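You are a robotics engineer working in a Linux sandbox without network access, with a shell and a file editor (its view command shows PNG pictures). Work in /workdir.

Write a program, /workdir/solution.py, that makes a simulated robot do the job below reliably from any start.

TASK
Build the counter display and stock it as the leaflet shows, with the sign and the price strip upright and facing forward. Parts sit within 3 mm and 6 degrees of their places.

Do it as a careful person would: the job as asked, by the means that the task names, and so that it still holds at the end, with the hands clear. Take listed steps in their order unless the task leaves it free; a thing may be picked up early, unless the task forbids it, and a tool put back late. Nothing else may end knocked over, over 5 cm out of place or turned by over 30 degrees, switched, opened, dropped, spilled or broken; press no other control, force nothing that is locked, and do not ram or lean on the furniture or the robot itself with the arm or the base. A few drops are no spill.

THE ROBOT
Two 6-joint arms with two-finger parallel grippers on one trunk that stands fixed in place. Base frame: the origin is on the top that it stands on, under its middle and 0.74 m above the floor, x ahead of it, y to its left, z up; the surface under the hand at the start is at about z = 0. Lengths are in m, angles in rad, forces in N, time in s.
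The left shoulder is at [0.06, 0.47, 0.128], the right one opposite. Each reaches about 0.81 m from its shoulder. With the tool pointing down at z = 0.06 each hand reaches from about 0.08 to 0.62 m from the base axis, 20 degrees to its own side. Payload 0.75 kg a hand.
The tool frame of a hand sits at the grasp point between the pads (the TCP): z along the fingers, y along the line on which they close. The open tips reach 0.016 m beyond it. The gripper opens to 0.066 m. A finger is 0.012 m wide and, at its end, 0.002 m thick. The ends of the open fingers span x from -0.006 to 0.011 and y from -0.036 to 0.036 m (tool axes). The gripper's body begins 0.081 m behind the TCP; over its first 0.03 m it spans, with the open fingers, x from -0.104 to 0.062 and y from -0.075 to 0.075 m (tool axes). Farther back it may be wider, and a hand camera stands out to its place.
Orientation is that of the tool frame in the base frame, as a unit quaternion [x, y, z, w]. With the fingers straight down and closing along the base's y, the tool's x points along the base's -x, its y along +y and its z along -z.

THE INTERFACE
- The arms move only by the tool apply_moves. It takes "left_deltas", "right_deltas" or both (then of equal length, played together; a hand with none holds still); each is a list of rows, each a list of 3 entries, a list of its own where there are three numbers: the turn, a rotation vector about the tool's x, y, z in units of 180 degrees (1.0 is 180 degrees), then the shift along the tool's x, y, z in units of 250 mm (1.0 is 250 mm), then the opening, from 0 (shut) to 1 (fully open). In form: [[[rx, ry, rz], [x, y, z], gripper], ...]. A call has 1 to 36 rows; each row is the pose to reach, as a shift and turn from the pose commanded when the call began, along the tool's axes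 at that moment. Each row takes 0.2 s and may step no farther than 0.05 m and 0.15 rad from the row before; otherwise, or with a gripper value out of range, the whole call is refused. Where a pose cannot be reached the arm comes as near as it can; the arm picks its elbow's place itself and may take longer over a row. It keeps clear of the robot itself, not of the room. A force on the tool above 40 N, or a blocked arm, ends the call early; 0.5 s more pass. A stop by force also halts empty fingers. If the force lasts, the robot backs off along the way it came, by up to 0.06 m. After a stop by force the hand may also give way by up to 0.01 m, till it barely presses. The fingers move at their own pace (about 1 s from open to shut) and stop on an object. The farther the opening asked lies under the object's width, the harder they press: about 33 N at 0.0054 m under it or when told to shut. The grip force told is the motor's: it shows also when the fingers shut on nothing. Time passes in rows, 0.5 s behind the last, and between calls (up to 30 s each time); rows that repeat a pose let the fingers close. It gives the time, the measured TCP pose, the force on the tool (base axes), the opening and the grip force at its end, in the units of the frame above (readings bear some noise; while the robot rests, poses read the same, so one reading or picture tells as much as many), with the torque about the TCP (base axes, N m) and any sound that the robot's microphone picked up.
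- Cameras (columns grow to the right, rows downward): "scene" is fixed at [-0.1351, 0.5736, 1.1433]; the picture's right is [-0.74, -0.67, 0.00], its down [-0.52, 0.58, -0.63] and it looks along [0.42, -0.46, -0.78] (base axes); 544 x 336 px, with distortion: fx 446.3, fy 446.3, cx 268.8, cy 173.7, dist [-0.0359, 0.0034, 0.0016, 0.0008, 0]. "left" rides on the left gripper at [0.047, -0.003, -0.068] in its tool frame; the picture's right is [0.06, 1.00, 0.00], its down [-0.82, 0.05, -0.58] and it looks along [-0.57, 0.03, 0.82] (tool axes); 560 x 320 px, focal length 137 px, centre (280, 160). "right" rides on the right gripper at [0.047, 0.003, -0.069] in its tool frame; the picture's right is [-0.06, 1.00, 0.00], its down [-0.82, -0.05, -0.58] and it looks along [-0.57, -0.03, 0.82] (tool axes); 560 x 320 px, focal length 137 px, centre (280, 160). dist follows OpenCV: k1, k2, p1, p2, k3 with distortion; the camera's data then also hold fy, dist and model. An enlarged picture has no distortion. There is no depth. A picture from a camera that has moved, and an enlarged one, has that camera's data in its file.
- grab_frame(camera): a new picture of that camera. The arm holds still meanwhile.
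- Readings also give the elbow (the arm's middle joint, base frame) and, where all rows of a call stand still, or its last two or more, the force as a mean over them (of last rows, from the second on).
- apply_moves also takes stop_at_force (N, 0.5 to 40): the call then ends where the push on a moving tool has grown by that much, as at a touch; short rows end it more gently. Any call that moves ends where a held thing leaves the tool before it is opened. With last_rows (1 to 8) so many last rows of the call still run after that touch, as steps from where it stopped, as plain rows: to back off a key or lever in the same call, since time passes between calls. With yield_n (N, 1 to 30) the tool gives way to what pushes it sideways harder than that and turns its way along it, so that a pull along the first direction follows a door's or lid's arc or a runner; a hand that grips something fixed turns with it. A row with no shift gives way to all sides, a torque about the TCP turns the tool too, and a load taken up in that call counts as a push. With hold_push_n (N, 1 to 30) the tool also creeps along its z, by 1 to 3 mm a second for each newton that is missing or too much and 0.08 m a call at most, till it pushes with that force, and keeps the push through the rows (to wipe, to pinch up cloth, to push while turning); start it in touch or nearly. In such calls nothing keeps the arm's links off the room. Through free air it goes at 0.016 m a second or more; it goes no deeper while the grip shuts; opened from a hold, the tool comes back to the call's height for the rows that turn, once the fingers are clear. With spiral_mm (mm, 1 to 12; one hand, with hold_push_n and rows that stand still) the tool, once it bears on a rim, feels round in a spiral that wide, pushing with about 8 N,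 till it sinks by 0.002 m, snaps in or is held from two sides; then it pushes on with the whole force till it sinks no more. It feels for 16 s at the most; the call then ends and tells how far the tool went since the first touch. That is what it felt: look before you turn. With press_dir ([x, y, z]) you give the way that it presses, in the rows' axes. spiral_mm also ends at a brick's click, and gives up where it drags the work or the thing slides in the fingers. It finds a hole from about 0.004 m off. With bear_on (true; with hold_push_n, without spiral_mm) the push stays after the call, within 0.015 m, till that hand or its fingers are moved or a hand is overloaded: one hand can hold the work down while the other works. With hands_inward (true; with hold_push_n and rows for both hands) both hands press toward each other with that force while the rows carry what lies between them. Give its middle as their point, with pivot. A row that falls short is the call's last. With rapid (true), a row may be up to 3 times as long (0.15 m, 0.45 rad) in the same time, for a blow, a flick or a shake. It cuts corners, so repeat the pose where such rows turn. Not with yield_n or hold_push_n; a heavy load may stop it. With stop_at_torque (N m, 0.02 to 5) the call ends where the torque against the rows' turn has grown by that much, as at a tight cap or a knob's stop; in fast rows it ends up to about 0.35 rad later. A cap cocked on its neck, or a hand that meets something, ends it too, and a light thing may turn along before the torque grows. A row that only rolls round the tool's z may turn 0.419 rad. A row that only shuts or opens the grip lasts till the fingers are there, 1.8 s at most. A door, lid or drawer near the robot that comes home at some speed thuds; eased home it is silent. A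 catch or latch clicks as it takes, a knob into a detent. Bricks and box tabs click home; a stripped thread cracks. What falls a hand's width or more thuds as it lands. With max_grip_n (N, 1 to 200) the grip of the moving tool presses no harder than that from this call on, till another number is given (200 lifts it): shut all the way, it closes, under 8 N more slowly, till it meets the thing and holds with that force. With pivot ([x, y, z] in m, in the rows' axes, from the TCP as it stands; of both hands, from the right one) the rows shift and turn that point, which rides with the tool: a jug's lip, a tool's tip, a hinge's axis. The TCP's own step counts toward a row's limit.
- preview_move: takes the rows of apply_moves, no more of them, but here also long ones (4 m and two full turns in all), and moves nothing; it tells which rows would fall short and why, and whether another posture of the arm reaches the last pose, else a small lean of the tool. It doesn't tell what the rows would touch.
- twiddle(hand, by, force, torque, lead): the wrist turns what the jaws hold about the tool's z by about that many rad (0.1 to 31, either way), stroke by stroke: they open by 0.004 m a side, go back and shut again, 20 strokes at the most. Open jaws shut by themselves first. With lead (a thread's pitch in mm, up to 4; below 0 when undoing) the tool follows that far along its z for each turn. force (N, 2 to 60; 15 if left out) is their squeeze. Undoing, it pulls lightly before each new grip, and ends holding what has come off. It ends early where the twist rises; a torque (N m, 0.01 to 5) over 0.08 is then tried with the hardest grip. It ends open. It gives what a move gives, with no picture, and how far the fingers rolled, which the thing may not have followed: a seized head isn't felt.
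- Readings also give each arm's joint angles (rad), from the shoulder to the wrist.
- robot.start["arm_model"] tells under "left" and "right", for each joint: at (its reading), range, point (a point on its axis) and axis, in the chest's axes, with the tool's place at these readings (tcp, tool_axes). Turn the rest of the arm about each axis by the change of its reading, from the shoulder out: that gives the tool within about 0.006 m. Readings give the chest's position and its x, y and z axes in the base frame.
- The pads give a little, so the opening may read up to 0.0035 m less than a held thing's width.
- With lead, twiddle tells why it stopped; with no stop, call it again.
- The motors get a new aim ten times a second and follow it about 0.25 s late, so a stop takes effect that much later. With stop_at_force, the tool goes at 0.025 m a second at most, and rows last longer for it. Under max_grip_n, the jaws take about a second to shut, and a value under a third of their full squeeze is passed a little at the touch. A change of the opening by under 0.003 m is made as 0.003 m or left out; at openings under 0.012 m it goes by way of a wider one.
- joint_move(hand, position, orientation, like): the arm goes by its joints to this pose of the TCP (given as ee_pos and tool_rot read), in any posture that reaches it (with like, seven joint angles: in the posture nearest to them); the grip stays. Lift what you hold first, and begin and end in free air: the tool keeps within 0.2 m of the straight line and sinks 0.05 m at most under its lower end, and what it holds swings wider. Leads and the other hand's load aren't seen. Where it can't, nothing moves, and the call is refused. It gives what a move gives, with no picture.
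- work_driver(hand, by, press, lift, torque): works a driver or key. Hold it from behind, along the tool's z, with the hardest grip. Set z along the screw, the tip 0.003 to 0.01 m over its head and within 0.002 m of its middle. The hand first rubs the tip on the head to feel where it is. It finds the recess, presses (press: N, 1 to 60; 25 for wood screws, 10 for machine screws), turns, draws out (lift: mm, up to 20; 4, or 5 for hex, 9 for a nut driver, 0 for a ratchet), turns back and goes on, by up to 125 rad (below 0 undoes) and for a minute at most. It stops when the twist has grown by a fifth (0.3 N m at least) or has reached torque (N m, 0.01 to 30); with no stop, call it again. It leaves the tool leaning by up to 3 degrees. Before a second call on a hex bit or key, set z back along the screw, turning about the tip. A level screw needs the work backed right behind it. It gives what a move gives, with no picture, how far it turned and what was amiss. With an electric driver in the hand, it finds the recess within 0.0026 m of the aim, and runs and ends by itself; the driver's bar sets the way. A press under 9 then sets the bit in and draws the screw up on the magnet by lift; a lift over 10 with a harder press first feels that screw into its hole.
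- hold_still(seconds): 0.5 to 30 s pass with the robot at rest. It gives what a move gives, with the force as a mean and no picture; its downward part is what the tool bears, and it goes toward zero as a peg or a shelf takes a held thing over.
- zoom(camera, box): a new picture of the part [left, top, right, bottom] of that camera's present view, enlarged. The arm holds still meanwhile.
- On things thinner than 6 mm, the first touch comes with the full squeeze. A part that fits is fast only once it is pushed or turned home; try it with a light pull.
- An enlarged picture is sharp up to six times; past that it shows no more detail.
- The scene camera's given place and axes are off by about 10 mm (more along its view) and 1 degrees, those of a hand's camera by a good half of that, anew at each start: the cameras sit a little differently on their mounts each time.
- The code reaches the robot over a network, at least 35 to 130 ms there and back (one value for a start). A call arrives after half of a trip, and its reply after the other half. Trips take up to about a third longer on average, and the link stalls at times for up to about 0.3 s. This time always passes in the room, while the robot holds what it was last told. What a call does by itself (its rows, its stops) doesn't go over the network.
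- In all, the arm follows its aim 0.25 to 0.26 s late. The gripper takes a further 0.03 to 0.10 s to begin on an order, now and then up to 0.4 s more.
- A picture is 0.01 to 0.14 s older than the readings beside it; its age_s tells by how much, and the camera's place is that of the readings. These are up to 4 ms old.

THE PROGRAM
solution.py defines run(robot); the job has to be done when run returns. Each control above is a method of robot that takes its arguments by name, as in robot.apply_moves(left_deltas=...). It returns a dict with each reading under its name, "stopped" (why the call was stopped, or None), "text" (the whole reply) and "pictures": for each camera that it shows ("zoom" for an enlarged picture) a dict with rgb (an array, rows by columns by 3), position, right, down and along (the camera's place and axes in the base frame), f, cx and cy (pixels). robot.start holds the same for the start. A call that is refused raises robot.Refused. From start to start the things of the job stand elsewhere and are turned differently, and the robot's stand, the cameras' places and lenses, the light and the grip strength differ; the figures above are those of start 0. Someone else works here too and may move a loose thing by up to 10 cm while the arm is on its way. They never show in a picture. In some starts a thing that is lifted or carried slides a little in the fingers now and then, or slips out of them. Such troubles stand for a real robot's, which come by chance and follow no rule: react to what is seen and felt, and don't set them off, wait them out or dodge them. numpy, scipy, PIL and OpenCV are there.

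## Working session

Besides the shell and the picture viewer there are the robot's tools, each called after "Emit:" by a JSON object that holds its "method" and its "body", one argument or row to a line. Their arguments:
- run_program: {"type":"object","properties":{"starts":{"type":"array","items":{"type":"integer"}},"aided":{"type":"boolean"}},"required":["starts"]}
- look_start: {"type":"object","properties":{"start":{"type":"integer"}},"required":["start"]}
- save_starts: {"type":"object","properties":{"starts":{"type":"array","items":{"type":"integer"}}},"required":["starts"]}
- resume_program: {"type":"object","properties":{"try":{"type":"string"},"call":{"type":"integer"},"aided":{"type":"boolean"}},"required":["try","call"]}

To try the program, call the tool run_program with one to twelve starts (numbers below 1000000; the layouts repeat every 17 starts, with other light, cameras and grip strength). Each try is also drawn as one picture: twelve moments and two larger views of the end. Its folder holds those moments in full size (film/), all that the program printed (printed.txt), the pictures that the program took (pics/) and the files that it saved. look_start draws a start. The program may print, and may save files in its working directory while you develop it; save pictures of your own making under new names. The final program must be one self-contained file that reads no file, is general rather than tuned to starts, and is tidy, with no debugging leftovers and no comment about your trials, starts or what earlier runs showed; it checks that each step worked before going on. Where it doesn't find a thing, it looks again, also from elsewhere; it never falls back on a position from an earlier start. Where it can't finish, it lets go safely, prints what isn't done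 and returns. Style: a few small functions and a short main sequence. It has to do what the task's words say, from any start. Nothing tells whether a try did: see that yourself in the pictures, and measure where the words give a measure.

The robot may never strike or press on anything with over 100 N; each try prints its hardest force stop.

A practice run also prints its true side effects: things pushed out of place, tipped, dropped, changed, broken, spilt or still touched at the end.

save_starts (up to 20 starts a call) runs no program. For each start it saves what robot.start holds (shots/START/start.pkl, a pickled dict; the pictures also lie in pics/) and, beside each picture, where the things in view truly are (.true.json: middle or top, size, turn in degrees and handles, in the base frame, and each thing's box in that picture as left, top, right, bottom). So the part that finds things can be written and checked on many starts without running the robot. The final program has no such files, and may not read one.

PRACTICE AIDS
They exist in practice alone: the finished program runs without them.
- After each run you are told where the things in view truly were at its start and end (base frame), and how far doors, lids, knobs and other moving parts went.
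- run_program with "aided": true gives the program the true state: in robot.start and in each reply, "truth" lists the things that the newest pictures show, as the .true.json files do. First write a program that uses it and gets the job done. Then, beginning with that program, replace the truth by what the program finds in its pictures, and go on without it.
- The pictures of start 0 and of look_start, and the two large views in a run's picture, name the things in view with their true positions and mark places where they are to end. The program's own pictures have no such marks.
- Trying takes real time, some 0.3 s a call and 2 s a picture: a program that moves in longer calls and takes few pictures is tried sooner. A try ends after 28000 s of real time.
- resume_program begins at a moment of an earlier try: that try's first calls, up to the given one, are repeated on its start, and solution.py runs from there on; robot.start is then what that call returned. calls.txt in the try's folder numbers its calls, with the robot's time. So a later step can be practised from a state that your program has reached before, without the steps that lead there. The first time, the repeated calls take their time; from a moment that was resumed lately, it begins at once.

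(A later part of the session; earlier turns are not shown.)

```bash
cd /workdir && for s in 2 3 5 7 1; do echo "--- $s"; grep -nE "^ *[0-9]+ (==|EXP|Trouble|CRASH|stand |stood)" runs/026_start$s/log.txt | cut -c1-170; done
```

```text
--- 2
93: 271 == purple jar right 0.16 direct 0.16 tilt -20 [ 0.  0. 25.] None
94: 275 == teal jar right 0.37 direct 0.37 tilt -30 [ 0.  0. 25.] None
95: 279 == orange jar right 0.52 direct 0.52 tilt -20 [ 0.  0. 25.] None
96: 285 == red jar right 1.03 direct 1.03 tilt -30 [ 0.  0. 25.] None
97: 288 == spray right 0.33 direct 0.33 tilt -30 [ 0.  0. 28.] None
98: 292 == spray left 1.26 direct 1.26 tilt -40 [ 0.  0. 28.] None
99: 296 == spray left 0.39 direct 0.39 tilt -30 [ 0.  0. 28.] None
100: 298 == spray right 0.28 direct 0.28 tilt -40 [ 0.  0. 28.] None
101: 301 == right side left 0.77 direct 0.77 tilt -30 [ 8.  0. 60.] None
122: 362 == left side left 0.0 direct 0.0 tilt 0 [ 8.  0. 60.] None
143: 427 == white board right 0.26 direct 0.26 tilt -5 [ 0.  0. 10.] None
175: 485 == green board right 0.56 direct 0.56 tilt -10 [ 0.  0. 11.] None
182: 499 Trouble: the green board is not where it was
232: 609 == purple jar right 0.16 direct 0.16 tilt -30 [ 0.  0. 25.] None
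233: 609 == teal jar right 0.33 direct 0.33 tilt -30 [ 0.  0. 25.] None
234: 610 == orange jar right 0.42 direct 0.42 tilt -20 [ 0.  0. 25.] None
235: 611 == red jar right 1.04 direct 1.04 tilt -30 [ 0.  0. 25.] None
236: 612 == spray right 0.33 direct 0.33 tilt -30 [ 0.  0. 28.] None
237: 613 == spray left 1.2 direct 1.2 tilt -40 [ 0.  0. 28.] None
238: 614 == spray left 0.36 direct 0.36 tilt -30 [ 0.  0. 28.] None
239: 614 == spray right 0.28 direct 0.28 tilt -40 [ 0.  0. 28.] None
240: 615 == green board right 0.53 direct 0.53 tilt -10 [ 0.  0. 11.] None
261: 706 == price strip left 1.38 direct 1.38 tilt 0 [ 0.  0. 34.] None
290: 787 == sign left 0.16 direct 0.16 tilt -30 [ 0.  0. 76.] None
299: 810 Trouble: the left arm was stopped: stopped in row 9 (left hand): the held thing left the tool; the commanded pose is now the measured one
352: 928 == purple jar right 0.16 direct 0.16 tilt -30 [ 0.  0. 25.] None
353: 929 == teal jar right 0.23 direct 0.23 tilt -30 [ 0.  0. 25.] None
354: 931 == orange jar right 0.54 direct 0.54 tilt -20 [ 0.  0. 25.] None
355: 932 == red jar right 0.95 direct 0.95 tilt -30 [ 0.  0. 25.] None
356: 933 == spray right 0.24 direct 0.24 tilt -30 [ 0.  0. 28.] None
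357: 934 == spray left 1.16 direct 1.16 tilt -40 [ 0.  0. 28.] None
358: 934 == spray left 0.26 direct 0.26 tilt -30 [ 0.  0. 28.] None
359: 935 == spray right 0.28 direct 0.28 tilt -40 [ 0.  0. 28.] None
360: 935 Trouble: the sign has not been found
409:1055 == purple jar right 0.16 direct 0.16 tilt -30 [ 0.  0. 25.] None
410:1056 == teal jar right 0.24 direct 0.24 tilt -30 [ 0.  0. 25.] None
411:1057 == orange jar right 0.54 direct 0.54 tilt -20 [ 0.  0. 25.] None
412:1057 == red jar right 0.96 direct 0.96 tilt -30 [ 0.  0. 25.] None
413:1058 == spray right 0.24 direct 0.24 tilt -30 [ 0.  0. 28.] None
414:1059 == spray left 1.2 direct 1.2 tilt -40 [ 0.  0. 28.] None
415:1060 == spray left 0.27 direct 0.27 tilt -30 [ 0.  0. 28.] None
416:1060 == spray right 0.28 direct 0.28 tilt -40 [ 0.  0. 28.] None
417:1060 Trouble: the sign has not been found
463:1176 == purple jar right 0.16 direct 0.16 tilt -30 [ 0.  0. 25.] None
464:1177 == teal jar right 0.25 direct 0.25 tilt -30 [ 0.  0. 25.] None
465:1178 == orange jar right 0.54 direct 0.54 tilt -20 [ 0.  0. 25.] None
466:1179 == red jar right 0.97 direct 0.97 tilt -30 [ 0.  0. 25.] None
467:1179 == spray right 0.24 direct 0.24 tilt -30 [ 0.  0. 28.] None
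468:1181 == spray left 1.23 direct 1.23 tilt 40 [ 0.  0. 28.] None
469:1182 == spray left 0.26 direct 0.26 tilt -30 [ 0.  0. 28.] None
470:1182 == spray right 0.28 direct 0.28 tilt -40 [ 0.  0. 28.] None
471:1182 Trouble: the sign has not been found
516:1321 == purple jar right 0.16 direct 0.16 tilt -30 [ 0.  0. 25.] None
517:1322 == teal jar right 0.25 direct 0.25 tilt -30 [ 0.  0. 25.] None
518:1324 == orange jar right 0.54 direct 0.54 tilt -20 [ 0.  0. 25.] None
519:1327 == red jar right 0.96 direct 0.96 tilt -30 [ 0.  0. 25.] None
520:1327 == spray right 0.23 direct 0.23 tilt -30 [ 0.  0. 28.] None
521:1328 == spray left 1.19 direct 1.19 tilt -40 [ 0.  0. 28.] None
522:1329 == spray left 0.26 direct 0.26 tilt -30 [ 0.  0. 28.] None
523:1329 == spray right 0.28 direct 0.28 tilt -40 [ 0.  0. 28.] None
524:1329 Trouble: the sign has not been found
574:1469 == purple jar right 0.16 direct 0.16 tilt -30 [ 0.  0. 25.] None
575:1469 == teal jar right 0.25 direct 0.25 tilt -30 [ 0.  0. 25.] None
576:1470 == orange jar right 0.54 direct 0.54 tilt -20 [ 0.  0. 25.] None
577:1472 == red jar right 0.97 direct 0.97 tilt -30 [ 0.  0. 25.] None
578:1472 == spray right 0.24 direct 0.24 tilt -30 [ 0.  0. 28.] None
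579:1473 == spray left 1.17 direct 1.17 tilt -40 [ 0.  0. 28.] None
580:1474 == spray left 0.26 direct 0.26 tilt -30 [ 0.  0. 28.] None
581:1474 == spray right 0.28 direct 0.28 tilt -40 [ 0.  0. 28.] None
582:1474 Trouble: the sign has not been found
627:1618 == purple jar right 0.16 direct 0.16 tilt -30 [ 0.  0. 25.] None
628:1619 == teal jar right 0.26 direct 0.26 tilt -30 [ 0.  0. 25.] None
629:1620 == orange jar right 0.54 direct 0.54 tilt -20 [ 0.  0. 25.] None
630:1621 == red jar right 0.97 direct 0.97 tilt -30 [ 0.  0. 25.] None
631:1622 == spray right 0.23 direct 0.23 tilt -30 [ 0.  0. 28.] None
632:1623 == spray left 1.21 direct 1.21 tilt -40 [ 0.  0. 28.] None
633:1624 == spray left 0.26 direct 0.26 tilt -30 [ 0.  0. 28.] None
634:1625 == spray right 0.28 direct 0.28 tilt -40 [ 0.  0. 28.] None
635:1626 == spray right 0.28 direct 0.28 tilt -40 [ 0.  0. 28.] None
651:1655 EXP tip spray
653:1660 Trouble: the right arm was stopped: stopped in row 10 (right hand): the force on the tool passed its limit at 40 N (the readings are from after the stop); the co
719:1758 == purple jar right 0.16 direct 0.16 tilt -30 [ 0.  0. 25.] None
720:1759 == teal jar right 0.28 direct 0.28 tilt -30 [ 0.  0. 25.] None
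721:1761 == orange jar right 0.54 direct 0.54 tilt -20 [ 0.  0. 25.] None
722:1765 == red jar right 0.99 direct 0.99 tilt -30 [ 0.  0. 25.] None
723:1767 == spray right 0.4 direct 0.4 tilt -40 [ 0.  0. 28.] None
724:1769 == spray right 0.23 direct 0.23 tilt -30 [ 0.  0. 28.] None
725:1771 == spray left 0.67 direct 0.67 tilt -40 [ 0.  0. 28.] None
726:1772 == spray right 0.65 direct 0.65 tilt -40 [ 0.  0. 28.] None
727:1773 == spray right 0.52 direct 0.52 tilt -40 [ 0.  0. 28.] None
804:1903 == spray left 0.69 direct 0.69 tilt -40 [ 0.  0. 28.] None
829:1999 == spray right 0.32 direct 0.32 tilt -30 [ 0.  0. 28.] None
850:2097 == spray right 0.52 direct 0.52 tilt -40 [ 0.  0. 28.] None
857:2118 Trouble: the spray is not where it was
901:2219 == purple jar right 0.16 direct 0.16 tilt -30 [ 0.  0. 25.] None
902:2220 == teal jar right 0.26 direct 0.26 tilt -30 [ 0.  0. 25.] None
903:2221 == orange jar right 0.58 direct 0.58 tilt -40 [ 0.  0. 25.] None
904:2222 == red jar right 1.25 direct 1.25 tilt -30 [ 0.  0. 25.] None
905:2225 == spray left 1.41 direct 1.41 tilt -30 [ 0.  0. 28.] None
906:2226 == spray right 0.74 direct 0.74 tilt -30 [ 0.  0. 28.] None
907:2236 == spray left 1.96 direct 2.39 tilt -20 [ 0.  0. 28.] [0.111 0.116 0.002]
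925:2290 == spray left 0.21 direct 0.21 tilt -30 [ 0.  0. 28.] None
926:2297 == spray left 1.65 direct 1.65 tilt -30 [ 0.  0. 28.] None
947:2386 == red jar right 0.42 direct 0.42 tilt -30 [ 0.  0. 25.] None
968:2477 == orange jar right 0.56 direct 0.56 tilt -20 [ 0.  0. 25.] None
1001:2564 == teal jar right 0.2 direct 0.2 tilt -30 [ 0.  0. 25.] None
1009:2588 EXP tip teal jar
1011:2594 Trouble: the right arm was stopped: stopped in row 14 (right hand): the force on the tool passed its limit at 45 N (the readings are from after the stop); the c
1039:2672 == purple jar right 0.16 direct 0.16 tilt -30 [ 0.  0. 25.] None
1040:2672 == teal jar right 0.34 direct 0.34 tilt -20 [ 0.  0. 25.] None
1041:2679 == orange jar right 1.59 direct 1.59 tilt -30 [ 0.  0. 25.] None
1042:2680 == red jar left 0.56 direct 0.56 tilt -30 [ 0.  0. 25.] None
1043:2681 == spray right 0.74 direct 0.74 tilt -40 [ 0.  0. 28.] None
1044:2682 == spray left 0.53 direct 0.53 tilt -30 [ 0.  0. 28.] None
1045:2683 == spray left 0.92 direct 0.92 tilt -30 [ 0.  0. 28.] None
1046:2684 == spray left 0.51 direct 0.51 tilt -30 [ 0.  0. 28.] None
1047:2685 == teal jar right 0.53 direct 0.53 tilt -30 [ 0.  0. 25.] None
1076:2771 == purple jar right 0.16 direct 0.16 tilt -30 [ 0.  0. 25.] None
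--- 3
81: 255 == purple jar right 0.55 direct 0.55 tilt -20 [ 0.  0. 25.] None
82: 300 == teal jar right 1.91 direct 1.91 tilt -20 [ 0.  0. 25.] None
83: 303 == orange jar left 0.57 direct 0.57 tilt -20 [ 0.  0. 25.] None
84: 309 == red jar left 1.32 direct 1.92 tilt -30 [ 0.  0. 25.] [ 0.094  0.145 -0.   ]
97: 358 == spray right 0.33 direct 0.33 tilt -30 [ 0.  0. 28.] None
98: 360 == spray right 0.33 direct 0.33 tilt -30 [ 0.  0. 28.] None
99: 361 == spray right 0.41 direct 0.41 tilt -40 [ 0.  0. 28.] None
100: 361 == spray left 0.16 direct 0.16 tilt -30 [ 0.  0. 28.] None
101: 361 == right side left 0.04 direct 0.04 tilt -15 [ 8.  0. 60.] None
122: 410 == left side left 0.0 direct 0.0 tilt 0 [ 8.  0. 60.] None
143: 481 == white board right 5.92 direct inf tilt 30 [ 0.  0. 13.] [ 0.122 -0.225  0.001]
182: 521 == white board right 0.95 direct 0.95 tilt 25 [ 0.  0. 10.] None
207: 590 == green board right 1.48 direct 1.48 tilt -15 [ 0.  0. 11.] None
228: 665 == price strip left 2.34 direct 2.34 tilt -10 [ 0.  0. 34.] None
249: 731 == sign left 0.02 direct 0.02 tilt -10 [ 0.  0. 76.] None
261: 761 EXP shift
273: 797 == sign left 0.02 direct 0.02 tilt -10 [ 0.  0. 76.] None
290: 846 == spray left 0.16 direct 0.16 tilt -30 [ 0.  0. 28.] None
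312: 930 == spray right 0.38 direct 0.38 tilt -30 [ 0.  0. 28.] None
320: 960 EXP tip spray
322: 965 Trouble: the right arm was stopped: stopped in row 15 (right hand): the force on the tool passed its limit at 44 N (the readings are from after the stop); the co
360:1064 == spray right 0.76 direct 0.76 tilt -30 [ 0.  0. 28.] None
382:1143 == spray right 0.27 direct 0.27 tilt -30 [ 0.  0. 28.] None
405:1241 == spray right 0.31 direct 0.31 tilt -30 [ 0.  0. 28.] None
428:1331 == red jar left 0.17 direct 0.17 tilt -30 [ 0.  0. 25.] None
450:1434 == orange jar left 0.78 direct 0.78 tilt -20 [ 0.  0. 25.] None
472:1550 == teal jar right 2.07 direct 2.07 tilt -20 [ 0.  0. 25.] None
494:1656 == purple jar right 0.52 direct 0.52 tilt -20 [ 0.  0. 25.] None
--- 5
84: 225 == purple jar right 0.16 direct 0.16 tilt -20 [ 0.  0. 25.] None
85: 228 == teal jar right 0.29 direct 0.29 tilt -30 [ 0.  0. 25.] None
86: 231 == orange jar left 0.52 direct 0.52 tilt -20 [ 0.  0. 25.] None
87: 237 == red jar right 0.47 direct 0.47 tilt -40 [ 0.  0. 25.] None
88: 258 == spray right 1.4 direct inf tilt -20 [ 0.  0. 28.] [ 0.083 -0.144  0.   ]
101: 323 == spray left 1.16 direct 1.16 tilt -30 [ 0.  0. 28.] None
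102: 326 == spray left 0.34 direct 0.34 tilt -30 [ 0.  0. 28.] None
103: 328 == spray left 0.36 direct 0.36 tilt -30 [ 0.  0. 28.] None
104: 331 == right side left 1.25 direct 1.25 tilt -35 [16.  0. 48.] None
126: 390 == left side left 0.0 direct 0.0 tilt 0 [ 8.  0. 60.] None
147: 448 == white board right 0.33 direct 0.33 tilt -5 [ 0.  0. 10.] None
168: 507 == green board right 0.68 direct 0.68 tilt -10 [ 0.  0. 11.] None
189: 591 == price strip left 1.0 direct 1.0 tilt 0 [ 0.  0. 34.] None
210: 658 == sign left 0.16 direct 0.16 tilt -30 [ 0.  0. 76.] None
242: 766 == spray left 0.36 direct 0.36 tilt -30 [ 0.  0. 28.] None
264: 857 == spray left 0.33 direct 0.33 tilt -30 [ 0.  0. 28.] None
297: 985 == spray left 1.13 direct 1.13 tilt -30 [ 0.  0. 28.] None
309:1017 EXP tip spray
311:1023 Trouble: the left arm was stopped: stopped in row 14 (left hand): the force on the tool passed its limit at 40 N (the readings are from after the stop); the comm
354:1176 == spray left 0.81 direct 0.81 tilt -30 [ 0.  0. 28.] None
389:1286 == spray right 0.32 direct 0.32 tilt -30 [ 0.  0. 28.] None
411:1384 == red jar right 0.48 direct 0.48 tilt -40 [ 0.  0. 25.] None
419:1414 EXP tip red jar
420:1426 Trouble: EXP slip, width 0.0000
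451:1552 == red jar right 0.64 direct 0.64 tilt -30 [ 0.  0. 25.] None
458:1567 Trouble: the red jar is not where it was
492:1729 == red jar right 6.0 direct 6.0 tilt -60 [ 0.  0. 25.] None
506:1806 Trouble: there is no clear way for the right arm
532:1888 Trouble: there is no room to stand the red jar on the table
558:1947 Trouble: there is no room to stand the red jar on the table
584:2006 Trouble: there is no room to stand the red jar on the table
610:2068 Trouble: there is no room to stand the red jar on the table
636:2127 Trouble: there is no room to stand the red jar on the table
662:2190 Trouble: there is no room to stand the red jar on the table
688:2240 Trouble: there is no room to stand the red jar on the table
714:2311 Trouble: there is no room to stand the red jar on the table
740:2365 Trouble: there is no room to stand the red jar on the table
766:2430 Trouble: there is no room to stand the red jar on the table
792:2486 Trouble: there is no room to stand the red jar on the table
818:2544 Trouble: there is no room to stand the red jar on the table
844:2601 Trouble: there is no room to stand the red jar on the table
870:2646 Trouble: there is no room to stand the red jar on the table
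896:2700 Trouble: there is no room to stand the red jar on the table
922:2767 Trouble: there is no room to stand the red jar on the table
--- 7
77: 275 == purple jar right 0.16 direct 0.16 tilt -20 [ 0.  0. 25.] None
78: 278 == teal jar right 0.29 direct 0.29 tilt -40 [ 0.  0. 25.] None
79: 280 == orange jar left 0.3 direct 0.3 tilt -30 [ 0.  0. 25.] None
80: 286 == red jar right 1.61 direct inf tilt -30 [ 0.  0. 25.] [ 0.228 -0.425  0.001]
93: 340 == spray right 0.33 direct 0.33 tilt -30 [ 0.  0. 28.] None
94: 341 == spray right 0.33 direct 0.33 tilt -30 [ 0.  0. 28.] None
95: 342 == spray left 0.58 direct 0.58 tilt -30 [ 0.  0. 28.] None
96: 342 == spray left 0.16 direct 0.16 tilt -30 [ 0.  0. 28.] None
97: 343 == right side left 0.64 direct 0.64 tilt -50 [ 8.  0. 60.] None
118: 406 == left side left 0.0 direct 0.0 tilt 0 [ 8.  0. 60.] None
139: 477 == white board right 0.27 direct 0.27 tilt -10 [ 0.  0. 11.] None
148: 503 Trouble: the right arm was stopped: stopped in row 6 (right hand): the held thing left the tool; the commanded pose is now the measured one
196: 605 == purple jar right 0.16 direct 0.16 tilt -20 [ 0.  0. 25.] None
197: 606 == teal jar right 0.29 direct 0.29 tilt -40 [ 0.  0. 25.] None
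198: 607 == orange jar left 0.29 direct 0.29 tilt -30 [ 0.  0. 25.] None
199: 608 == red jar right 0.43 direct 0.43 tilt -40 [ 0.  0. 25.] None
200: 608 == spray right 0.33 direct 0.33 tilt -30 [ 0.  0. 28.] None
201: 609 == spray right 0.33 direct 0.33 tilt -30 [ 0.  0. 28.] None
202: 609 == spray left 0.64 direct 0.64 tilt -30 [ 0.  0. 28.] None
203: 610 == spray left 0.16 direct 0.16 tilt -30 [ 0.  0. 28.] None
204: 610 == white board right 0.32 direct 0.32 tilt -15 [ 0.  0. 11.] None
225: 687 == green board right 1.63 direct 1.63 tilt -15 [ 0.  0. 11.] None
234: 706 Trouble: the right arm was stopped: stopped in row 6 (right hand): the held thing left the tool; the commanded pose is now the measured one
280: 802 == purple jar right 0.16 direct 0.16 tilt -30 [ 0.  0. 25.] None
281: 803 == teal jar right 0.25 direct 0.25 tilt -30 [ 0.  0. 25.] None
282: 805 == orange jar left 0.34 direct 0.34 tilt -30 [ 0.  0. 25.] None
283: 806 == red jar right 0.43 direct 0.43 tilt -40 [ 0.  0. 25.] None
284: 807 == spray right 0.33 direct 0.33 tilt -30 [ 0.  0. 28.] None
285: 808 == spray right 0.33 direct 0.33 tilt -30 [ 0.  0. 28.] None
286: 808 == spray left 0.68 direct 0.68 tilt -40 [ 0.  0. 28.] None
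287: 809 == spray left 0.16 direct 0.16 tilt -30 [ 0.  0. 28.] None
288: 809 == green board right 1.89 direct 1.89 tilt -15 [ 0.  0. 11.] None
310: 883 == price strip left 1.7 direct 1.7 tilt -10 [ 0.  0. 34.] None
332: 959 == sign left 0.28 direct 0.28 tilt -40 [ 0.  0. 76.] None
344:1001 EXP shift
355:1041 == sign left 0.28 direct 0.28 tilt -40 [ 0.  0. 76.] None
372:1097 == spray left 0.16 direct 0.16 tilt -30 [ 0.  0. 28.] None
394:1191 == spray left 0.72 direct 0.72 tilt -40 [ 0.  0. 28.] None
418:1308 == spray right 0.29 direct 0.29 tilt -30 [ 0.  0. 28.] None
440:1404 == spray right 0.25 direct 0.25 tilt -30 [ 0.  0. 28.] None
448:1436 EXP tip spray
449:1446 Trouble: EXP slip, width 0.0000
484:1644 Trouble: neither arm can take the spray to its place
513:1839 Trouble: neither arm can take the spray to its place
542:2012 Trouble: neither arm can take the spray to its place
571:2193 Trouble: neither arm can take the spray to its place
600:2358 Trouble: neither arm can take the spray to its place
629:2482 == red jar right 0.32 direct 0.32 tilt -40 [ 0.  0. 25.] None
651:2570 == orange jar left 0.2 direct 0.2 tilt -30 [ 0.  0. 25.] None
673:2684 == teal jar right 0.31 direct 0.31 tilt -40 [ 0.  0. 25.] None
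695:2783 == purple jar right 0.16 direct 0.16 tilt -30 [ 0.  0. 25.] None
--- 1
91: 287 == purple jar right 0.18 direct 0.18 tilt -20 [ 0.  0. 25.] None
92: 296 == teal jar right 1.36 direct 4.38 tilt -20 [ 0.  0. 25.] [0.153 0.003 0.001]
105: 356 == orange jar left 1.55 direct 1.55 tilt 40 [ 0.  0. 25.] None
106: 357 == red jar left 0.16 direct 0.16 tilt -20 [ 0.  0. 25.] None
107: 358 == spray right 0.41 direct 0.41 tilt -30 [ 0.  0. 28.] None
108: 359 == spray right 0.33 direct 0.33 tilt -30 [ 0.  0. 28.] None
109: 359 == spray right 0.33 direct 0.33 tilt -30 [ 0.  0. 28.] None
110: 361 == spray right 1.32 direct inf tilt -30 [ 0.  0. 28.] [ 0.145 -0.168  0.001]
118: 389 EXP tip spray
120: 394 Trouble: the right arm was stopped: stopped in row 13 (right hand): the force on the tool passed its limit at 45 N (the readings are from after the stop); the co
169: 470 == purple jar right 0.2 direct 0.2 tilt -30 [ 0.  0. 25.] None
170: 471 == teal jar right 0.29 direct 0.29 tilt -40 [ 0.  0. 25.] None
171: 479 == orange jar left 1.71 direct 1.71 tilt 50 [ 0.  0. 25.] None
172: 480 == red jar left 0.16 direct 0.16 tilt -20 [ 0.  0. 25.] None
173: 480 == spray right 0.42 direct 0.42 tilt -30 [ 0.  0. 28.] None
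174: 481 == spray right 0.37 direct 0.37 tilt -30 [ 0.  0. 28.] None
175: 482 == spray right 0.33 direct 0.33 tilt -30 [ 0.  0. 28.] None
176: 482 == spray right 0.28 direct 0.28 tilt -30 [ 0.  0. 28.] None
177: 483 == right side left 1.38 direct 1.7 tilt -15 [ 8.  0. 60.] [0.405 0.06  0.006]
198: 546 == right side right 0.34 direct 0.34 tilt -40 [ 8.  0. 60.] None
206: 571 EXP drop right side
207: 576 Trouble: EXP slip, width 0.0049
262: 682 == purple jar right 0.2 direct 0.2 tilt -30 [ 0.  0. 25.] None
263: 683 == teal jar right 0.29 direct 0.29 tilt -40 [ 0.  0. 25.] None
264: 688 == orange jar left 1.52 direct 1.52 tilt 40 [ 0.  0. 25.] None
265: 688 == red jar left 0.16 direct 0.16 tilt -20 [ 0.  0. 25.] None
266: 689 == spray right 0.42 direct 0.42 tilt -30 [ 0.  0. 28.] None
267: 690 == spray right 0.38 direct 0.38 tilt -30 [ 0.  0. 28.] None
268: 690 == spray right 0.33 direct 0.33 tilt -30 [ 0.  0. 28.] None
269: 690 == spray right 0.61 direct 0.61 tilt -30 [ 0.  0. 28.] None
270: 691 == right side right 0.42 direct 0.42 tilt -40 [-3.  0. 50.] None
291: 755 == left side left 0.04 direct 0.04 tilt -15 [ 8.  0. 60.] None
315: 825 == white board right 0.22 direct 0.22 tilt 0 [ 0.  0. 10.] None
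336: 886 == green board right 0.37 direct 0.37 tilt -5 [ 0.  0. 10.] None
357: 960 == price strip left 2.33 direct 2.33 tilt -20 [ 0.  0. 34.] None
380:1065 == sign left 0.76 direct 0.76 tilt -50 [ 0. 25. 76.] None
402:1148 == sign right 0.28 direct 0.28 tilt -40 [ 0.  0. 76.] None
422:1224 == spray right 0.5 direct 0.5 tilt -40 [ 0.  0. 28.] None
444:1316 == spray right 0.32 direct 0.32 tilt -30 [ 0.  0. 28.] None
466:1414 == spray right 0.33 direct 0.33 tilt -30 [ 0.  0. 28.] None
488:1523 == spray right 0.36 direct 0.36 tilt -30 [ 0.  0. 28.] None
510:1635 == red jar left 0.16 direct 0.16 tilt -30 [ 0.  0. 25.] None
532:1751 == orange jar left 1.63 direct 1.63 tilt 40 [ 0.  0. 25.] None
554:1862 == teal jar right 0.34 direct 0.34 tilt -40 [ 0.  0. 25.] None
576:1954 == purple jar right 0.19 direct 0.19 tilt -30 [ 0.  0. 25.] None
```

```bash
cd /workdir && sed -n 288,352p runs/026_start2/log.txt | cut -c1-200; grep -n "left the tool" -B6 runs/026_start2/calls.txt | cut -c1-250 | head -40; ls runs/026_start2 | head -30
```

```text
 787 left 0.88 [0.7 1.2 -1.3 | 0.5 -1.1 -0.0]
 787       #044fit
 787 == sign left 0.16 direct 0.16 tilt -30 [ 0.  0. 76.] None
 802 pick look 0.88 [-0.1 -1.0 -0.0 | -0.0 -0.0 0.3]
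 802       #045pick
 804 pick look 0.74 [-0.2 0.3 -0.1 | -0.0 -0.0 -0.0]
 804       #046pick
 805 pick look 0.84 [-0.0 -0.0 -0.1 | -0.0 -0.0 0.0]
 805       #047pick
 807 grip 0.003 [1.2 -1.8 -0.6 | 0.5 0.1 0.0]
 810 ! [] [0.127 0.114 1.804 0.564 1.155 1.499] [0.127 0.069 1.773 0.559 1.183 1.522]
 810 Trouble: the left arm was stopped: stopped in row 9 (left hand): the held thing left the tool; the commanded pose is now the measured one
 817    truth stepped side [0.328, -0.078, 0.078] -89.0 0 [0.007, 0.15]
 817    truth stepped side [0.327, 0.132, 0.078] -90.0 0 [0.007, 0.15]
 817    truth blue header sign [0.401, 0.316, 0.02] -90.0 90 [0.018, 0.022]
 817    truth yellow price strip [0.252, 0.026, 0.024] -90.0 0 [0.006, 0.042]
 817    truth white step board [0.293, 0.026, 0.049] -90.0 0 [0.042, 0.056]
 817    truth green step board [0.341, 0.026, 0.089] 90.0 0 [0.082, 0.096]
 817    truth red balm jar [0.053, -0.268, 0.017] 117.0 0 [0.0, 0.034]
 817    truth sealed spray [0.558, -0.013, 0.039] 83.0 0 [0.0, 0.078]
 817    truth orange balm jar [0.36, -0.47, 0.017] 11.0 0 [0.0, 0.034]
 817    truth sealed spray [0.429, -0.397, 0.039] 155.0 0 [0.0, 0.078]
 817    truth teal balm jar [0.086, -0.163, 0.017] 97.0 0 [0.0, 0.034]
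 817    truth sealed spray [0.151, -0.045, 0.039] -164.0 0 [0.0, 0.078]
 817    truth purple balm jar [0.451, -0.216, 0.017] 5.0 0 [0.0, 0.034]
 817    truth sealed spray [0.481, 0.037, 0.039] -147.0 0 [0.0, 0.078]
 817    truth blue coupling [0.311, -0.662, 0.008] 90.0 90 [0.0, 0.017]
 817    truth black plug [0.421, -0.665, 0.007] 90.0 90 [0.0, 0.013]
 903       #048survey
 906    seek sign 0.3 0.0 [0.437 0.311 0.004]
 907    seek sign 0.08 0.04 [ 0.536 -0.248  0.004]
 907    seek sign 0.08 0.03 [ 0.556 -0.248  0.004]
 907    seek sign 0.08 0.01 [ 0.202 -0.605  0.002]
 907    seek sign 0.07 0.0 [ 0.188 -0.623  0.002]
 907    seek sign 0.07 0.01 [ 0.226 -0.588  0.002]
 908    seek sign 0.15 0.03 [0.374 0.022 0.112]
 908    seek spray 0.3 0.49 [ 0.146 -0.052 -0.   ]
 909    seek spray 0.49 0.49 [ 0.148 -0.052  0.   ]
 910    seek spray 0.3 0.42 [0.477 0.031 0.   ]
 910    seek spray 0.53 0.42 [0.476 0.028 0.   ]
 911    seek spray 0.3 0.29 [ 0.555 -0.02   0.   ]
 911    seek spray 0.42 0.29 [ 0.552 -0.02   0.   ]
 912    seek spray 0.22 0.07 [ 0.536 -0.4    0.   ]
 912    seek spray 0.22 0.08 [ 0.536 -0.46   0.   ]
 912    seek spray 0.18 0.08 [ 0.536 -0.44   0.   ]
 913    seek spray 0.21 0.09 [ 0.518 -0.009  0.015]
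 913    seek spray 0.2 0.04 [ 0.631 -0.02   0.015]
 914    seek spray 0.3 0.44 [ 0.425 -0.405  0.   ]
 914    seek spray 0.51 0.43 [ 0.424 -0.404  0.   ]
 915    seek red jar 0.3 0.61 [ 0.046 -0.275  0.001]
 916    seek orange jar 0.3 0.6 [ 0.355 -0.478  0.001]
 917    seek orange jar 0.39 0.57 [ 0.356 -0.48   0.   ]
 918    seek teal jar 0.3 0.71 [ 0.079 -0.17   0.001]
 920    seek purple jar 0.3 0.86 [ 0.447 -0.223  0.   ]
 927   at sign NOT FOUND
 927   at spray (array([-0.167, -0.071,  0.038]), 'up 1.00')
 927   at spray (array([0.164, 0.008, 0.037]), 'up 1.00')
 927   at spray (array([ 0.242, -0.042,  0.037]), 'up 1.00')
 927   at spray (array([ 0.11 , -0.428,  0.036]), 'up 1.00')
 927   at red jar (array([-0.268, -0.294,  0.014]), 'up 1.00')
 927   at orange jar (array([ 0.04 , -0.5  ,  0.013]), 'up 1.00')
 927   at teal jar (array([-0.234, -0.189,  0.015]), 'up 1.00')
 927   at purple jar (array([ 0.133, -0.245,  0.014]), 'up 1.00')
 927   leaflet [ 0.178 -0.306]
 928 == purple jar right 0.16 direct 0.16 tilt -30 [ 0.  0. 25.] None
000survey.pkl
001pick.pkl
002pick.pkl
003pick.pkl
004fit.pkl
005fit.pkl
006fit.pkl
007fit.pkl
008fit.pkl
009pick.pkl
010pick.pkl
011pick.pkl
012fit.pkl
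013fit.pkl
014fit.pkl
015fit.pkl
016fit.pkl
017pick.pkl
018pick.pkl
019pick.pkl
020fit.pkl
021fit.pkl
022fit.pkl
023fit.pkl
024fit.pkl
025pick.pkl
026survey.pkl
027pick.pkl
028pick.pkl
029pick.pkl
```

```bash
cd /workdir && cat src/2_shapes.py
```

```text
# ---------------------------------------------------------------- shapes of the things (mm)

def box(x0, x1, y0, y1, z0, z1, colour=None, hollow=False):
    ring = [(x0, y0), (x1, y0), (x1, y1), (x0, y1)]
    return [(*p, z0) for p in ring], [(*p, z1) for p in ring], colour, hollow


def drum(r0, r1, z0, z1, colour=None, hollow=False, y=0):
    angles = np.arange(28) * np.pi / 14
    low, high = ([(r * np.cos(a), y + r * np.sin(a), z) for a in angles] for r, z in ((r0, z0), (r1, z1)))
    return low, high, colour, hollow


def edge_points(corners, hollow, pitch):
    """Evenly spaced points, with their tangents, along a part's edges; of a hollow part only its rim."""
    low, high = ((ring, np.roll(ring, 1, 0)) for ring in corners)
    for a, b in itertools.chain(*(zip(*ends) for ends in ([high] if hollow else [corners, low, high]))):
        count = max(1, round(norm(b - a) / pitch))
        yield from ((a + (b - a) * (k + 0.5) / count, (b - a) / norm(b - a)) for k in range(count))


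class Shape:
    """Convex parts of one colour each, and points with tangents along their edges. Probes are weighted points just
    inside and (below 0) just outside of the edges. The origin is the middle of the foot."""

    def __init__(self, *parts, pitch=4):
        self.parts, self.probes, edges, pairs = [], [], [], []
        for low, high, colour, hollow in parts:
            corners = np.array([low, high]) * MM
            planes = np.unique(ConvexHull(np.vstack(corners)).equations.round(6), axis=0)
            broad = np.ptp(np.vstack(corners), axis=0) > 6.5 * MM
            self.parts.append((planes, colour, hollow))
            for point, tangent in edge_points(corners, hollow, pitch * MM):
                edges.append((point, tangent))
                if colour not in (None, 'bottle') and broad[2] and not hollow:
                    outward = planes[np.abs(planes @ [*point, 1]) < 1e-5, :3].sum(0) * broad
                    pairs.append((point - 2 * MM * outward, point + 6 * MM * outward, tangent, colour))
        self.points, self.tangents = np.array(edges).swapaxes(0, 1)
        self.centre = (self.points.min(0) + self.points.max(0)) / 2
        self.radius = norm(self.points - self.centre, axis=1).max() + 3 * MM
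        self.add_probes([pair for pair in pairs if self.is_outside(pair[1])])

    def is_outside(self, point):
        return all((planes @ [*point, 1]).max() > 0 for planes, _, _ in self.parts)

    def add_probes(self, pairs):
        """Keeps some of the pairs of points astride the edges; those on edges of a rare direction weigh more."""
        pairs = pairs[::len(pairs) // 90 + 1]
        for inside, outside, tangent, colour in pairs:
            weight = sum((tangent @ pair[2]) ** 2 for pair in pairs) ** -0.5
            self.probes += [(inside, colour, weight), (outside, colour, -weight)]


WELLS = (75, 25, -25, -75)


def board_shape(colour, well):
    return Shape(box(-24, 24, -121, 121, 0, 14, colour),
                 *[box(-11, 11, y - 3.6, y + 3.6, 1, 14.05, colour, True) for y in (-105, 105)],
                 *[drum(well, well, 5, 14.05, colour, True, y) for y in WELLS])


def jar_shape(colour):
    return Shape(drum(17, 18, 0, 3.7, 'white'), drum(18, 18, 3.7, 20.7, colour), drum(18, 18, 20.7, 22.4, 'white'),
                 drum(18, 18, 22.4, 33.7, colour), pitch=2.5)


def leaflet_shape():
    """A board that leans back from its front edge, known by five of its drawings: their colour, middle (across and
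    up the board), half length, half height and slant."""
    foot, top = ([(x, -214, z), (193, -214, z), (193, 214, z), (x, 214, z)] for x, z in ((-6, 0), (147, 265)))
    shape = Shape((foot, top, None, False), pitch=50)
    for colour, across, up, length, height, slant in (
            ('green', 152, 82, 45, 11, 0), ('green', 56, 213, 33, 6, 0.2), ('blue', 58, 104, 32, 8, 0.2),
            ('blue', 158, 227, 31, 12, 0.2), ('brown', -150, 195, 38, 13, 0.2)):
        for u, v in itertools.product((-1.25, -0.8, -0.4, 0, 0.4, 0.8, 1.25), (-1.7, -0.5, 0.5, 1.7)):
            point = ry(30 * DEG) @ [0, -across - u * length, up + v * height - slant * u * length]
            shape.probes += [(point * MM, colour, 1 if max(abs(u), abs(v)) < 1 else -0.7)] * (min(abs(u), abs(v)) < 1)
    return shape


PLINTH = Shape(box(-76, 76, -125, 125, 0, 20, 'brown'), box(-66.55, -61.45, -91, 91, 6, 20.05, 'brown', True),
               *[box(-30.6, 60.6, y - 3.6, y + 3.6, 6, 20.05, 'brown', True) for y in (-105, 105)])
SIDE = Shape(*[box(x0, x1, -3, 3, z0, z1, 'wood') for x0, x1, z0, z1 in (
    (-45, 45, 0, 20), (-65, 57, 14, 36), (-50, -30, 30, 49), (-15, 57, 30, 76), (0, 20, 70, 89),
    (36, 57, 70, 104), (36, 43.5, 100, 144), (48.5, 57, 100, 144))], pitch=3)
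SIGN = Shape(box(-2, 2, -115, 115, 0, 85, 'blue'), box(2, 2.02, -115, 115, 0, 85, 'wood', True))
STRIP = Shape(box(-2, 2, -90, 90, 0, 36, 'yellow'), box(2, 2.02, -90, 90, 0, 36, 'wood', True), pitch=3)
SPRAY = Shape(drum(12.5, 15, 0, 2.7, 'bottle'), drum(15, 15, 2.7, 15.3, 'bottle'), drum(15, 15, 15.3, 24.5, 'blue'),
              drum(15, 15, 24.5, 33.3, 'bottle'), drum(15, 13.4, 33.3, 36.8, 'bottle'),
              drum(13.4, 7, 36.8, 42, 'bottle'), drum(10.1, 10.1, 43.5, 56.8, 'lime'),
              drum(8, 8, 56.8, 77.7, 'lime'), pitch=2.5)
LEAFLET = leaflet_shape()

# room to keep clear of: the rack, the camera's pole, the arms' feet, the next work places, the table before its survey
RACK = Shape(box(-235, 35, -135, 135, -4, 14), pitch=50)
POLE = Shape(drum(65, 65, 0, 70), drum(45, 45, 0, 900), pitch=1000)
ARM_BASE = Shape(drum(108, 108, 0, 25), pitch=1000)
NEIGHBOURS = Shape(box(-80, 500, 550, 900, 0, 150), box(-200, 500, -1000, -630, 0, 150), pitch=2000)
UNSEEN = Shape(box(-700, 700, -900, 900, 0, 85), box(-85, 135, 160, 410, 0, 155), pitch=2000)


class Body:
    """Something with a pose, which may ride on another body or in a hand."""

    def __init__(self, T, shape=None, parent=None):
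        self.shape = shape
        self.put(T, parent)

    @property
    def T(self):
        return self.local if self.parent is None else self.parent.T @ self.local

    def put(self, T, parent=None):
        self.parent, self.local = parent, T if parent is None else inv(parent.T) @ T

    def points(self, step=1):
        return apply(self.T, self.shape.points[::step])
```

```bash
cd /workdir && for f in runs/*/log.txt runs/*/printed.txt; do if grep -q "left the tool" $f; then echo "$f"; grep -E "(==|left the tool)" $f | grep -B1 "left the tool" | cut -c1-130; fi; done 2>/dev/null | grep -v "^--" | head -70; ls runs | wc -l; ls runs | awk -F_ '{print $1}' | uniq -c | tr '\n' ' '
```

```text
runs/017_start9/log.txt
1267 == teal jar right 0.3 direct 0.3 tilt -40 [ 0.  0. 25.] None
1282 Trouble: the right arm was stopped: stopped in row 5 (right hand): the held thing left the tool; the commanded pose is now th
runs/020_start1/log.txt
 628 == green board right 0.4 direct 0.4 tilt 0 [ 0.  0. 10.] None
 647 Trouble: the right arm was stopped: stopped in row 8 (right hand): the held thing left the tool; the commanded pose is now th
runs/024_start1/log.txt
 804 == sign left 0.74 direct 0.74 tilt -50 [ 0. 25. 76.] None
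 821 Trouble: the left arm was stopped: stopped in row 8 (left hand): the held thing left the tool; the commanded pose is now the 
runs/025_start108/log.txt
1365 == red jar right 0.17 direct 0.17 tilt -20 [ 0.  0. 25.] None
1394 Trouble: the right arm was stopped: stopped in row 7 (right hand): the held thing left the tool; the commanded pose is now th
runs/026_start2/log.txt
 787 == sign left 0.16 direct 0.16 tilt -30 [ 0.  0. 76.] None
 810 Trouble: the left arm was stopped: stopped in row 9 (left hand): the held thing left the tool; the commanded pose is now the 
runs/026_start7/log.txt
 477 == white board right 0.27 direct 0.27 tilt -10 [ 0.  0. 11.] None
 503 Trouble: the right arm was stopped: stopped in row 6 (right hand): the held thing left the tool; the commanded pose is now th
 687 == green board right 1.63 direct 1.63 tilt -15 [ 0.  0. 11.] None
 706 Trouble: the right arm was stopped: stopped in row 6 (right hand): the held thing left the tool; the commanded pose is now th
runs/017_start9/printed.txt
Trouble: the right arm was stopped: stopped in row 5 (right hand): the held thing left the tool; the commanded pose is now the mea
runs/020_start1/printed.txt
Trouble: the right arm was stopped: stopped in row 8 (right hand): the held thing left the tool; the commanded pose is now the mea
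runs/024_start1/printed.txt
Trouble: the left arm was stopped: stopped in row 8 (left hand): the held thing left the tool; the commanded pose is now the measu
runs/025_start108/printed.txt
Trouble: the right arm was stopped: stopped in row 7 (right hand): the held thing left the tool; the commanded pose is now the mea
runs/026_start2/printed.txt
Trouble: the left arm was stopped: stopped in row 9 (left hand): the held thing left the tool; the commanded pose is now the measu
runs/026_start7/printed.txt
Trouble: the right arm was stopped: stopped in row 6 (right hand): the held thing left the tool; the commanded pose is now the mea
Trouble: the right arm was stopped: stopped in row 6 (right hand): the held thing left the tool; the commanded pose is now the mea
120
      1 002       1 003       2 004       1 005       1 006       1 007       1 008       1 009       1 010       1 011       2 012       1 013       1 014       8 015       6 016      12 017       1 018      10 019      12 020      10 021      12 022      12 024      12 025      10 026 
```

View /workdir/runs/026_start2/film.png

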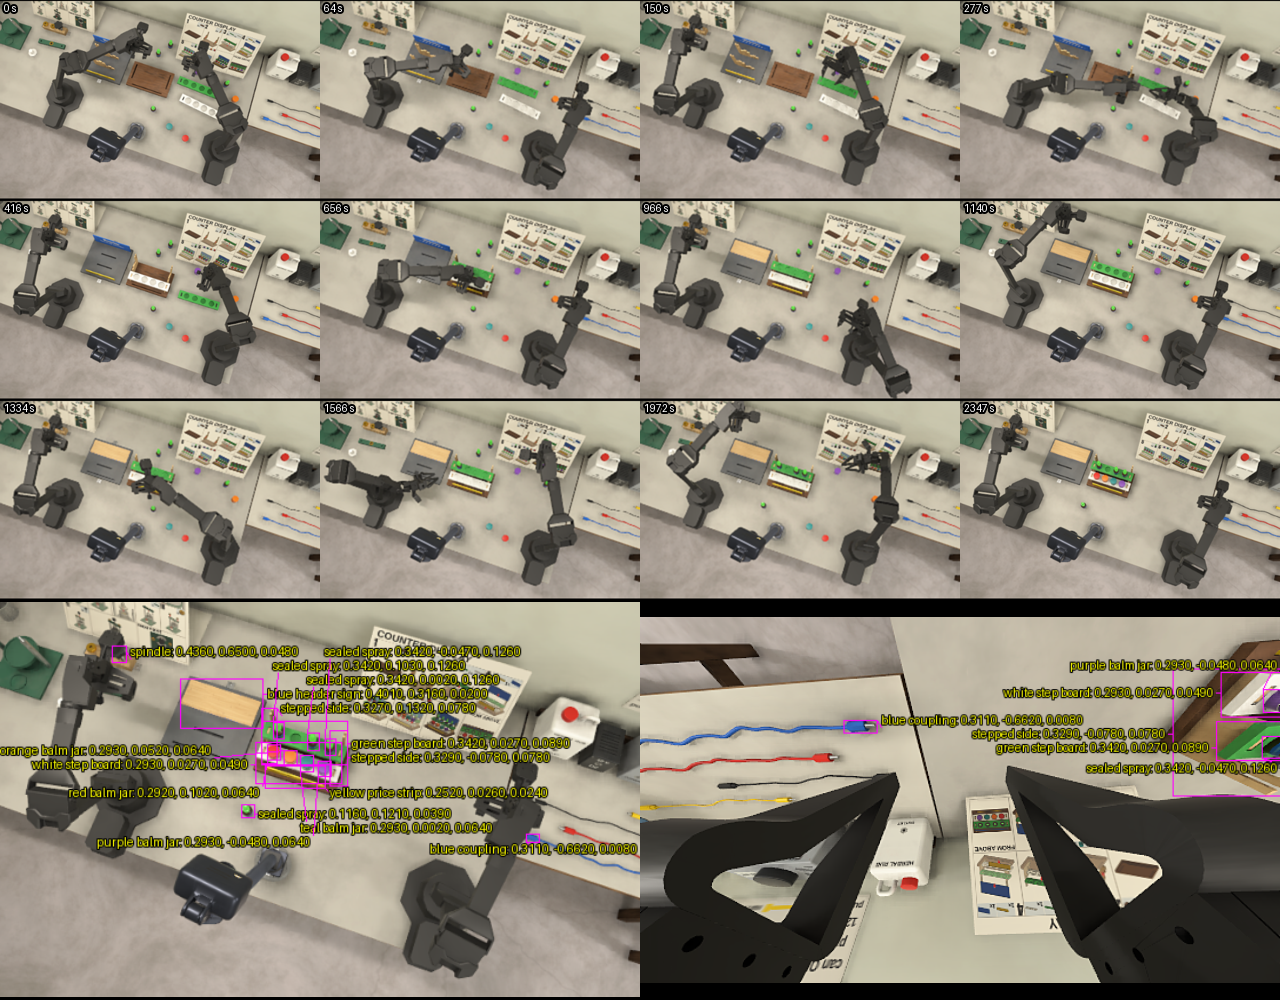

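```bash
cd /workdir && sed -n 177,292p runs/026_start1/log.txt | grep -vE "seek|#0|  at |== (purple|teal|orange|red|spray)" | cut -c1-210; grep -n "plinth" runs/026_start1/log.txt | awk 'NR>3' | grep -o "plinth [0-9.]* \[[^]]*\]" | awk '{x=$3; gsub(/\[/,"",x); if (x*x+$4*$4>4) print}' | head
```

```text
 483 == right side left 1.38 direct 1.7 tilt -15 [ 8.  0. 60.] [0.405 0.06  0.006]
 501 pick look 0.95 [-0.3 0.4 -0.1 | 0.0 -0.0 0.2]
 503 pick look 0.95 [0.3 -0.0 0.1 | 0.0 0.0 0.0]
 504 pick look 0.85 [-0.2 -0.0 -0.0 | -0.0 -0.0 0.0]
 506 grip 0.0049 [0.6 -0.6 1.4 | -0.2 0.1 0.0]
 508   held 0 [-0.3 -0.6 -0.5 | -0.3 0.4 0.3] right side 0.79 
 516   held 0 [-0.3 0.3 -1.0 | 0.3 0.1 0.1] right side 0.62 
 531   held 0 [1.1 0.5 2.1 | 0.7 -0.4 0.3] right side 0.76  plinth 0.82 [0.3 -0.2 0.0 | -0.0 -0.0 0.0]
 531 heights 20.9 21.4 [1.4 1.5 21.2 | 1.0 -0.2 0.4]
 534 peck [-0.1 0.3 1.7 | 0.1 0.2 -0.0] [-0.8 0.8 -5.5 | 0.3 -0.0 0.2]
 539   held 0 [-0.0 -0.2 0.1 | -0.3 0.1 -0.2] right side 0.72  plinth 0.81 [-0.1 0.3 0.0 | -0.0 -0.0 0.1]
 539 heights 0.1 0.3 [-0.3 0.2 0.2 | -0.2 0.1 -0.1]
 546 left 0.88 [-0.0 -0.0 0.2 | 0.0 0.0 -0.0]
 546 == right side right 0.34 direct 0.34 tilt -40 [ 8.  0. 60.] None
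 565 pick look 0.86 [-1.0 0.7 -0.3 | -0.0 -0.0 -0.1]
 567 pick look 0.9 [0.1 -0.1 -0.0 | -0.0 -0.0 -0.1]
 569 pick look 0.92 [-0.3 -0.1 -0.1 | -0.0 -0.0 -0.0]
 571 grip 0.0049 [-1.6 1.2 1.6 | -0.4 -0.1 -0.1]
 571 EXP drop right side
 576 Trouble: EXP slip, width 0.0049
 584    truth stepped side [0.392, 0.047, 0.078] -88.0 0 [0.007, 0.15]
 584    truth stepped side [0.421, 0.211, 0.076] 0.0 0 [0.005, 0.148]
 584    truth blue header sign [0.491, 0.215, 0.047] -90.0 0 [0.004, 0.089]
 584    truth yellow price strip [0.291, 0.215, 0.022] -90.0 0 [0.004, 0.04]
 584    truth white step board [0.235, -0.365, 0.007] 113.0 0 [0.0, 0.014]
 584    truth green step board [0.381, -0.353, 0.007] -102.0 0 [0.0, 0.014]
 584    truth red balm jar [0.189, -0.093, 0.017] -31.0 0 [0.0, 0.034]
 584    truth sealed spray [0.475, -0.444, 0.039] 137.0 0 [0.0, 0.078]
 584    truth orange balm jar [0.517, 0.035, 0.017] 65.0 0 [0.0, 0.034]
 584    truth sealed spray [0.295, -0.269, 0.039] -138.0 0 [0.0, 0.078]
 584    truth teal balm jar [0.143, 0.006, 0.017] -25.0 0 [0.0, 0.034]
 584    truth sealed spray [0.487, -0.371, 0.039] -63.0 0 [0.0, 0.078]
 584    truth purple balm jar [0.488, -0.239, 0.017] -109.0 0 [0.0, 0.034]
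 584    truth sealed spray [0.37, -0.515, 0.039] -171.0 0 [0.0, 0.078]
 584    truth display plinth [0.384, -0.059, 0.01] -88.0 0 [0.0, 0.02]
 584    truth green crossbar [0.386, 0.58, 0.008] -86.0 0 [0.0, 0.016]
 682   leaflet [ 0.153 -0.302]
 691 == right side right 0.42 direct 0.42 tilt -40 [-3.  0. 50.] None
 715 pick look 0.96 [-1.0 0.2 -0.0 | -0.0 -0.0 -0.1]
 717 pick look 0.83 [0.2 0.2 -0.1 | -0.0 -0.0 0.0]
 719 pick look 0.84 [-0.1 -0.0 0.0 | -0.0 0.0 0.0]
 720 grip 0.0049 [-2.0 0.2 0.6 | 0.1 -0.1 0.1]
 723   held 0 [-0.4 0.5 -1.3 | 0.2 -0.3 -0.1] right side 0.80 
 728   held 0 [-0.9 -0.1 -1.5 | -0.2 1.0 -0.1] right side 0.80 
 742   held 0 [0.7 -0.1 0.3 | 0.0 -0.4 -0.1] right side 0.76  plinth 0.95 [-0.4 0.4 0.0 | -0.0 -0.0 0.1]
 742 heights 18.4 18.5 [-1.0 -2.0 18.5 | -0.3 -0.0 0.1]
 744 peck [-2.0 -0.3 0.5 | -0.1 0.3 0.2] [-0.1 -0.6 -4.4 | 0.0 0.0 0.2]
 748   held 0 [0.3 0.2 0.2 | 0.1 -0.1 0.0] right side 0.86  plinth 0.97 [-0.1 -0.3 0.0 | -0.0 0.0 -0.0]
 748 heights 0.3 0.6 [-0.4 -0.1 0.4 | 0.3 -0.2 0.3]
 755 left 0.9 [-0.3 0.0 0.4 | 0.1 -0.1 0.6]
 755 == left side left 0.04 direct 0.04 tilt -15 [ 8.  0. 60.] None
 774 pick look 0.9 [-0.4 -0.1 0.0 | 0.0 0.0 -0.3]
```

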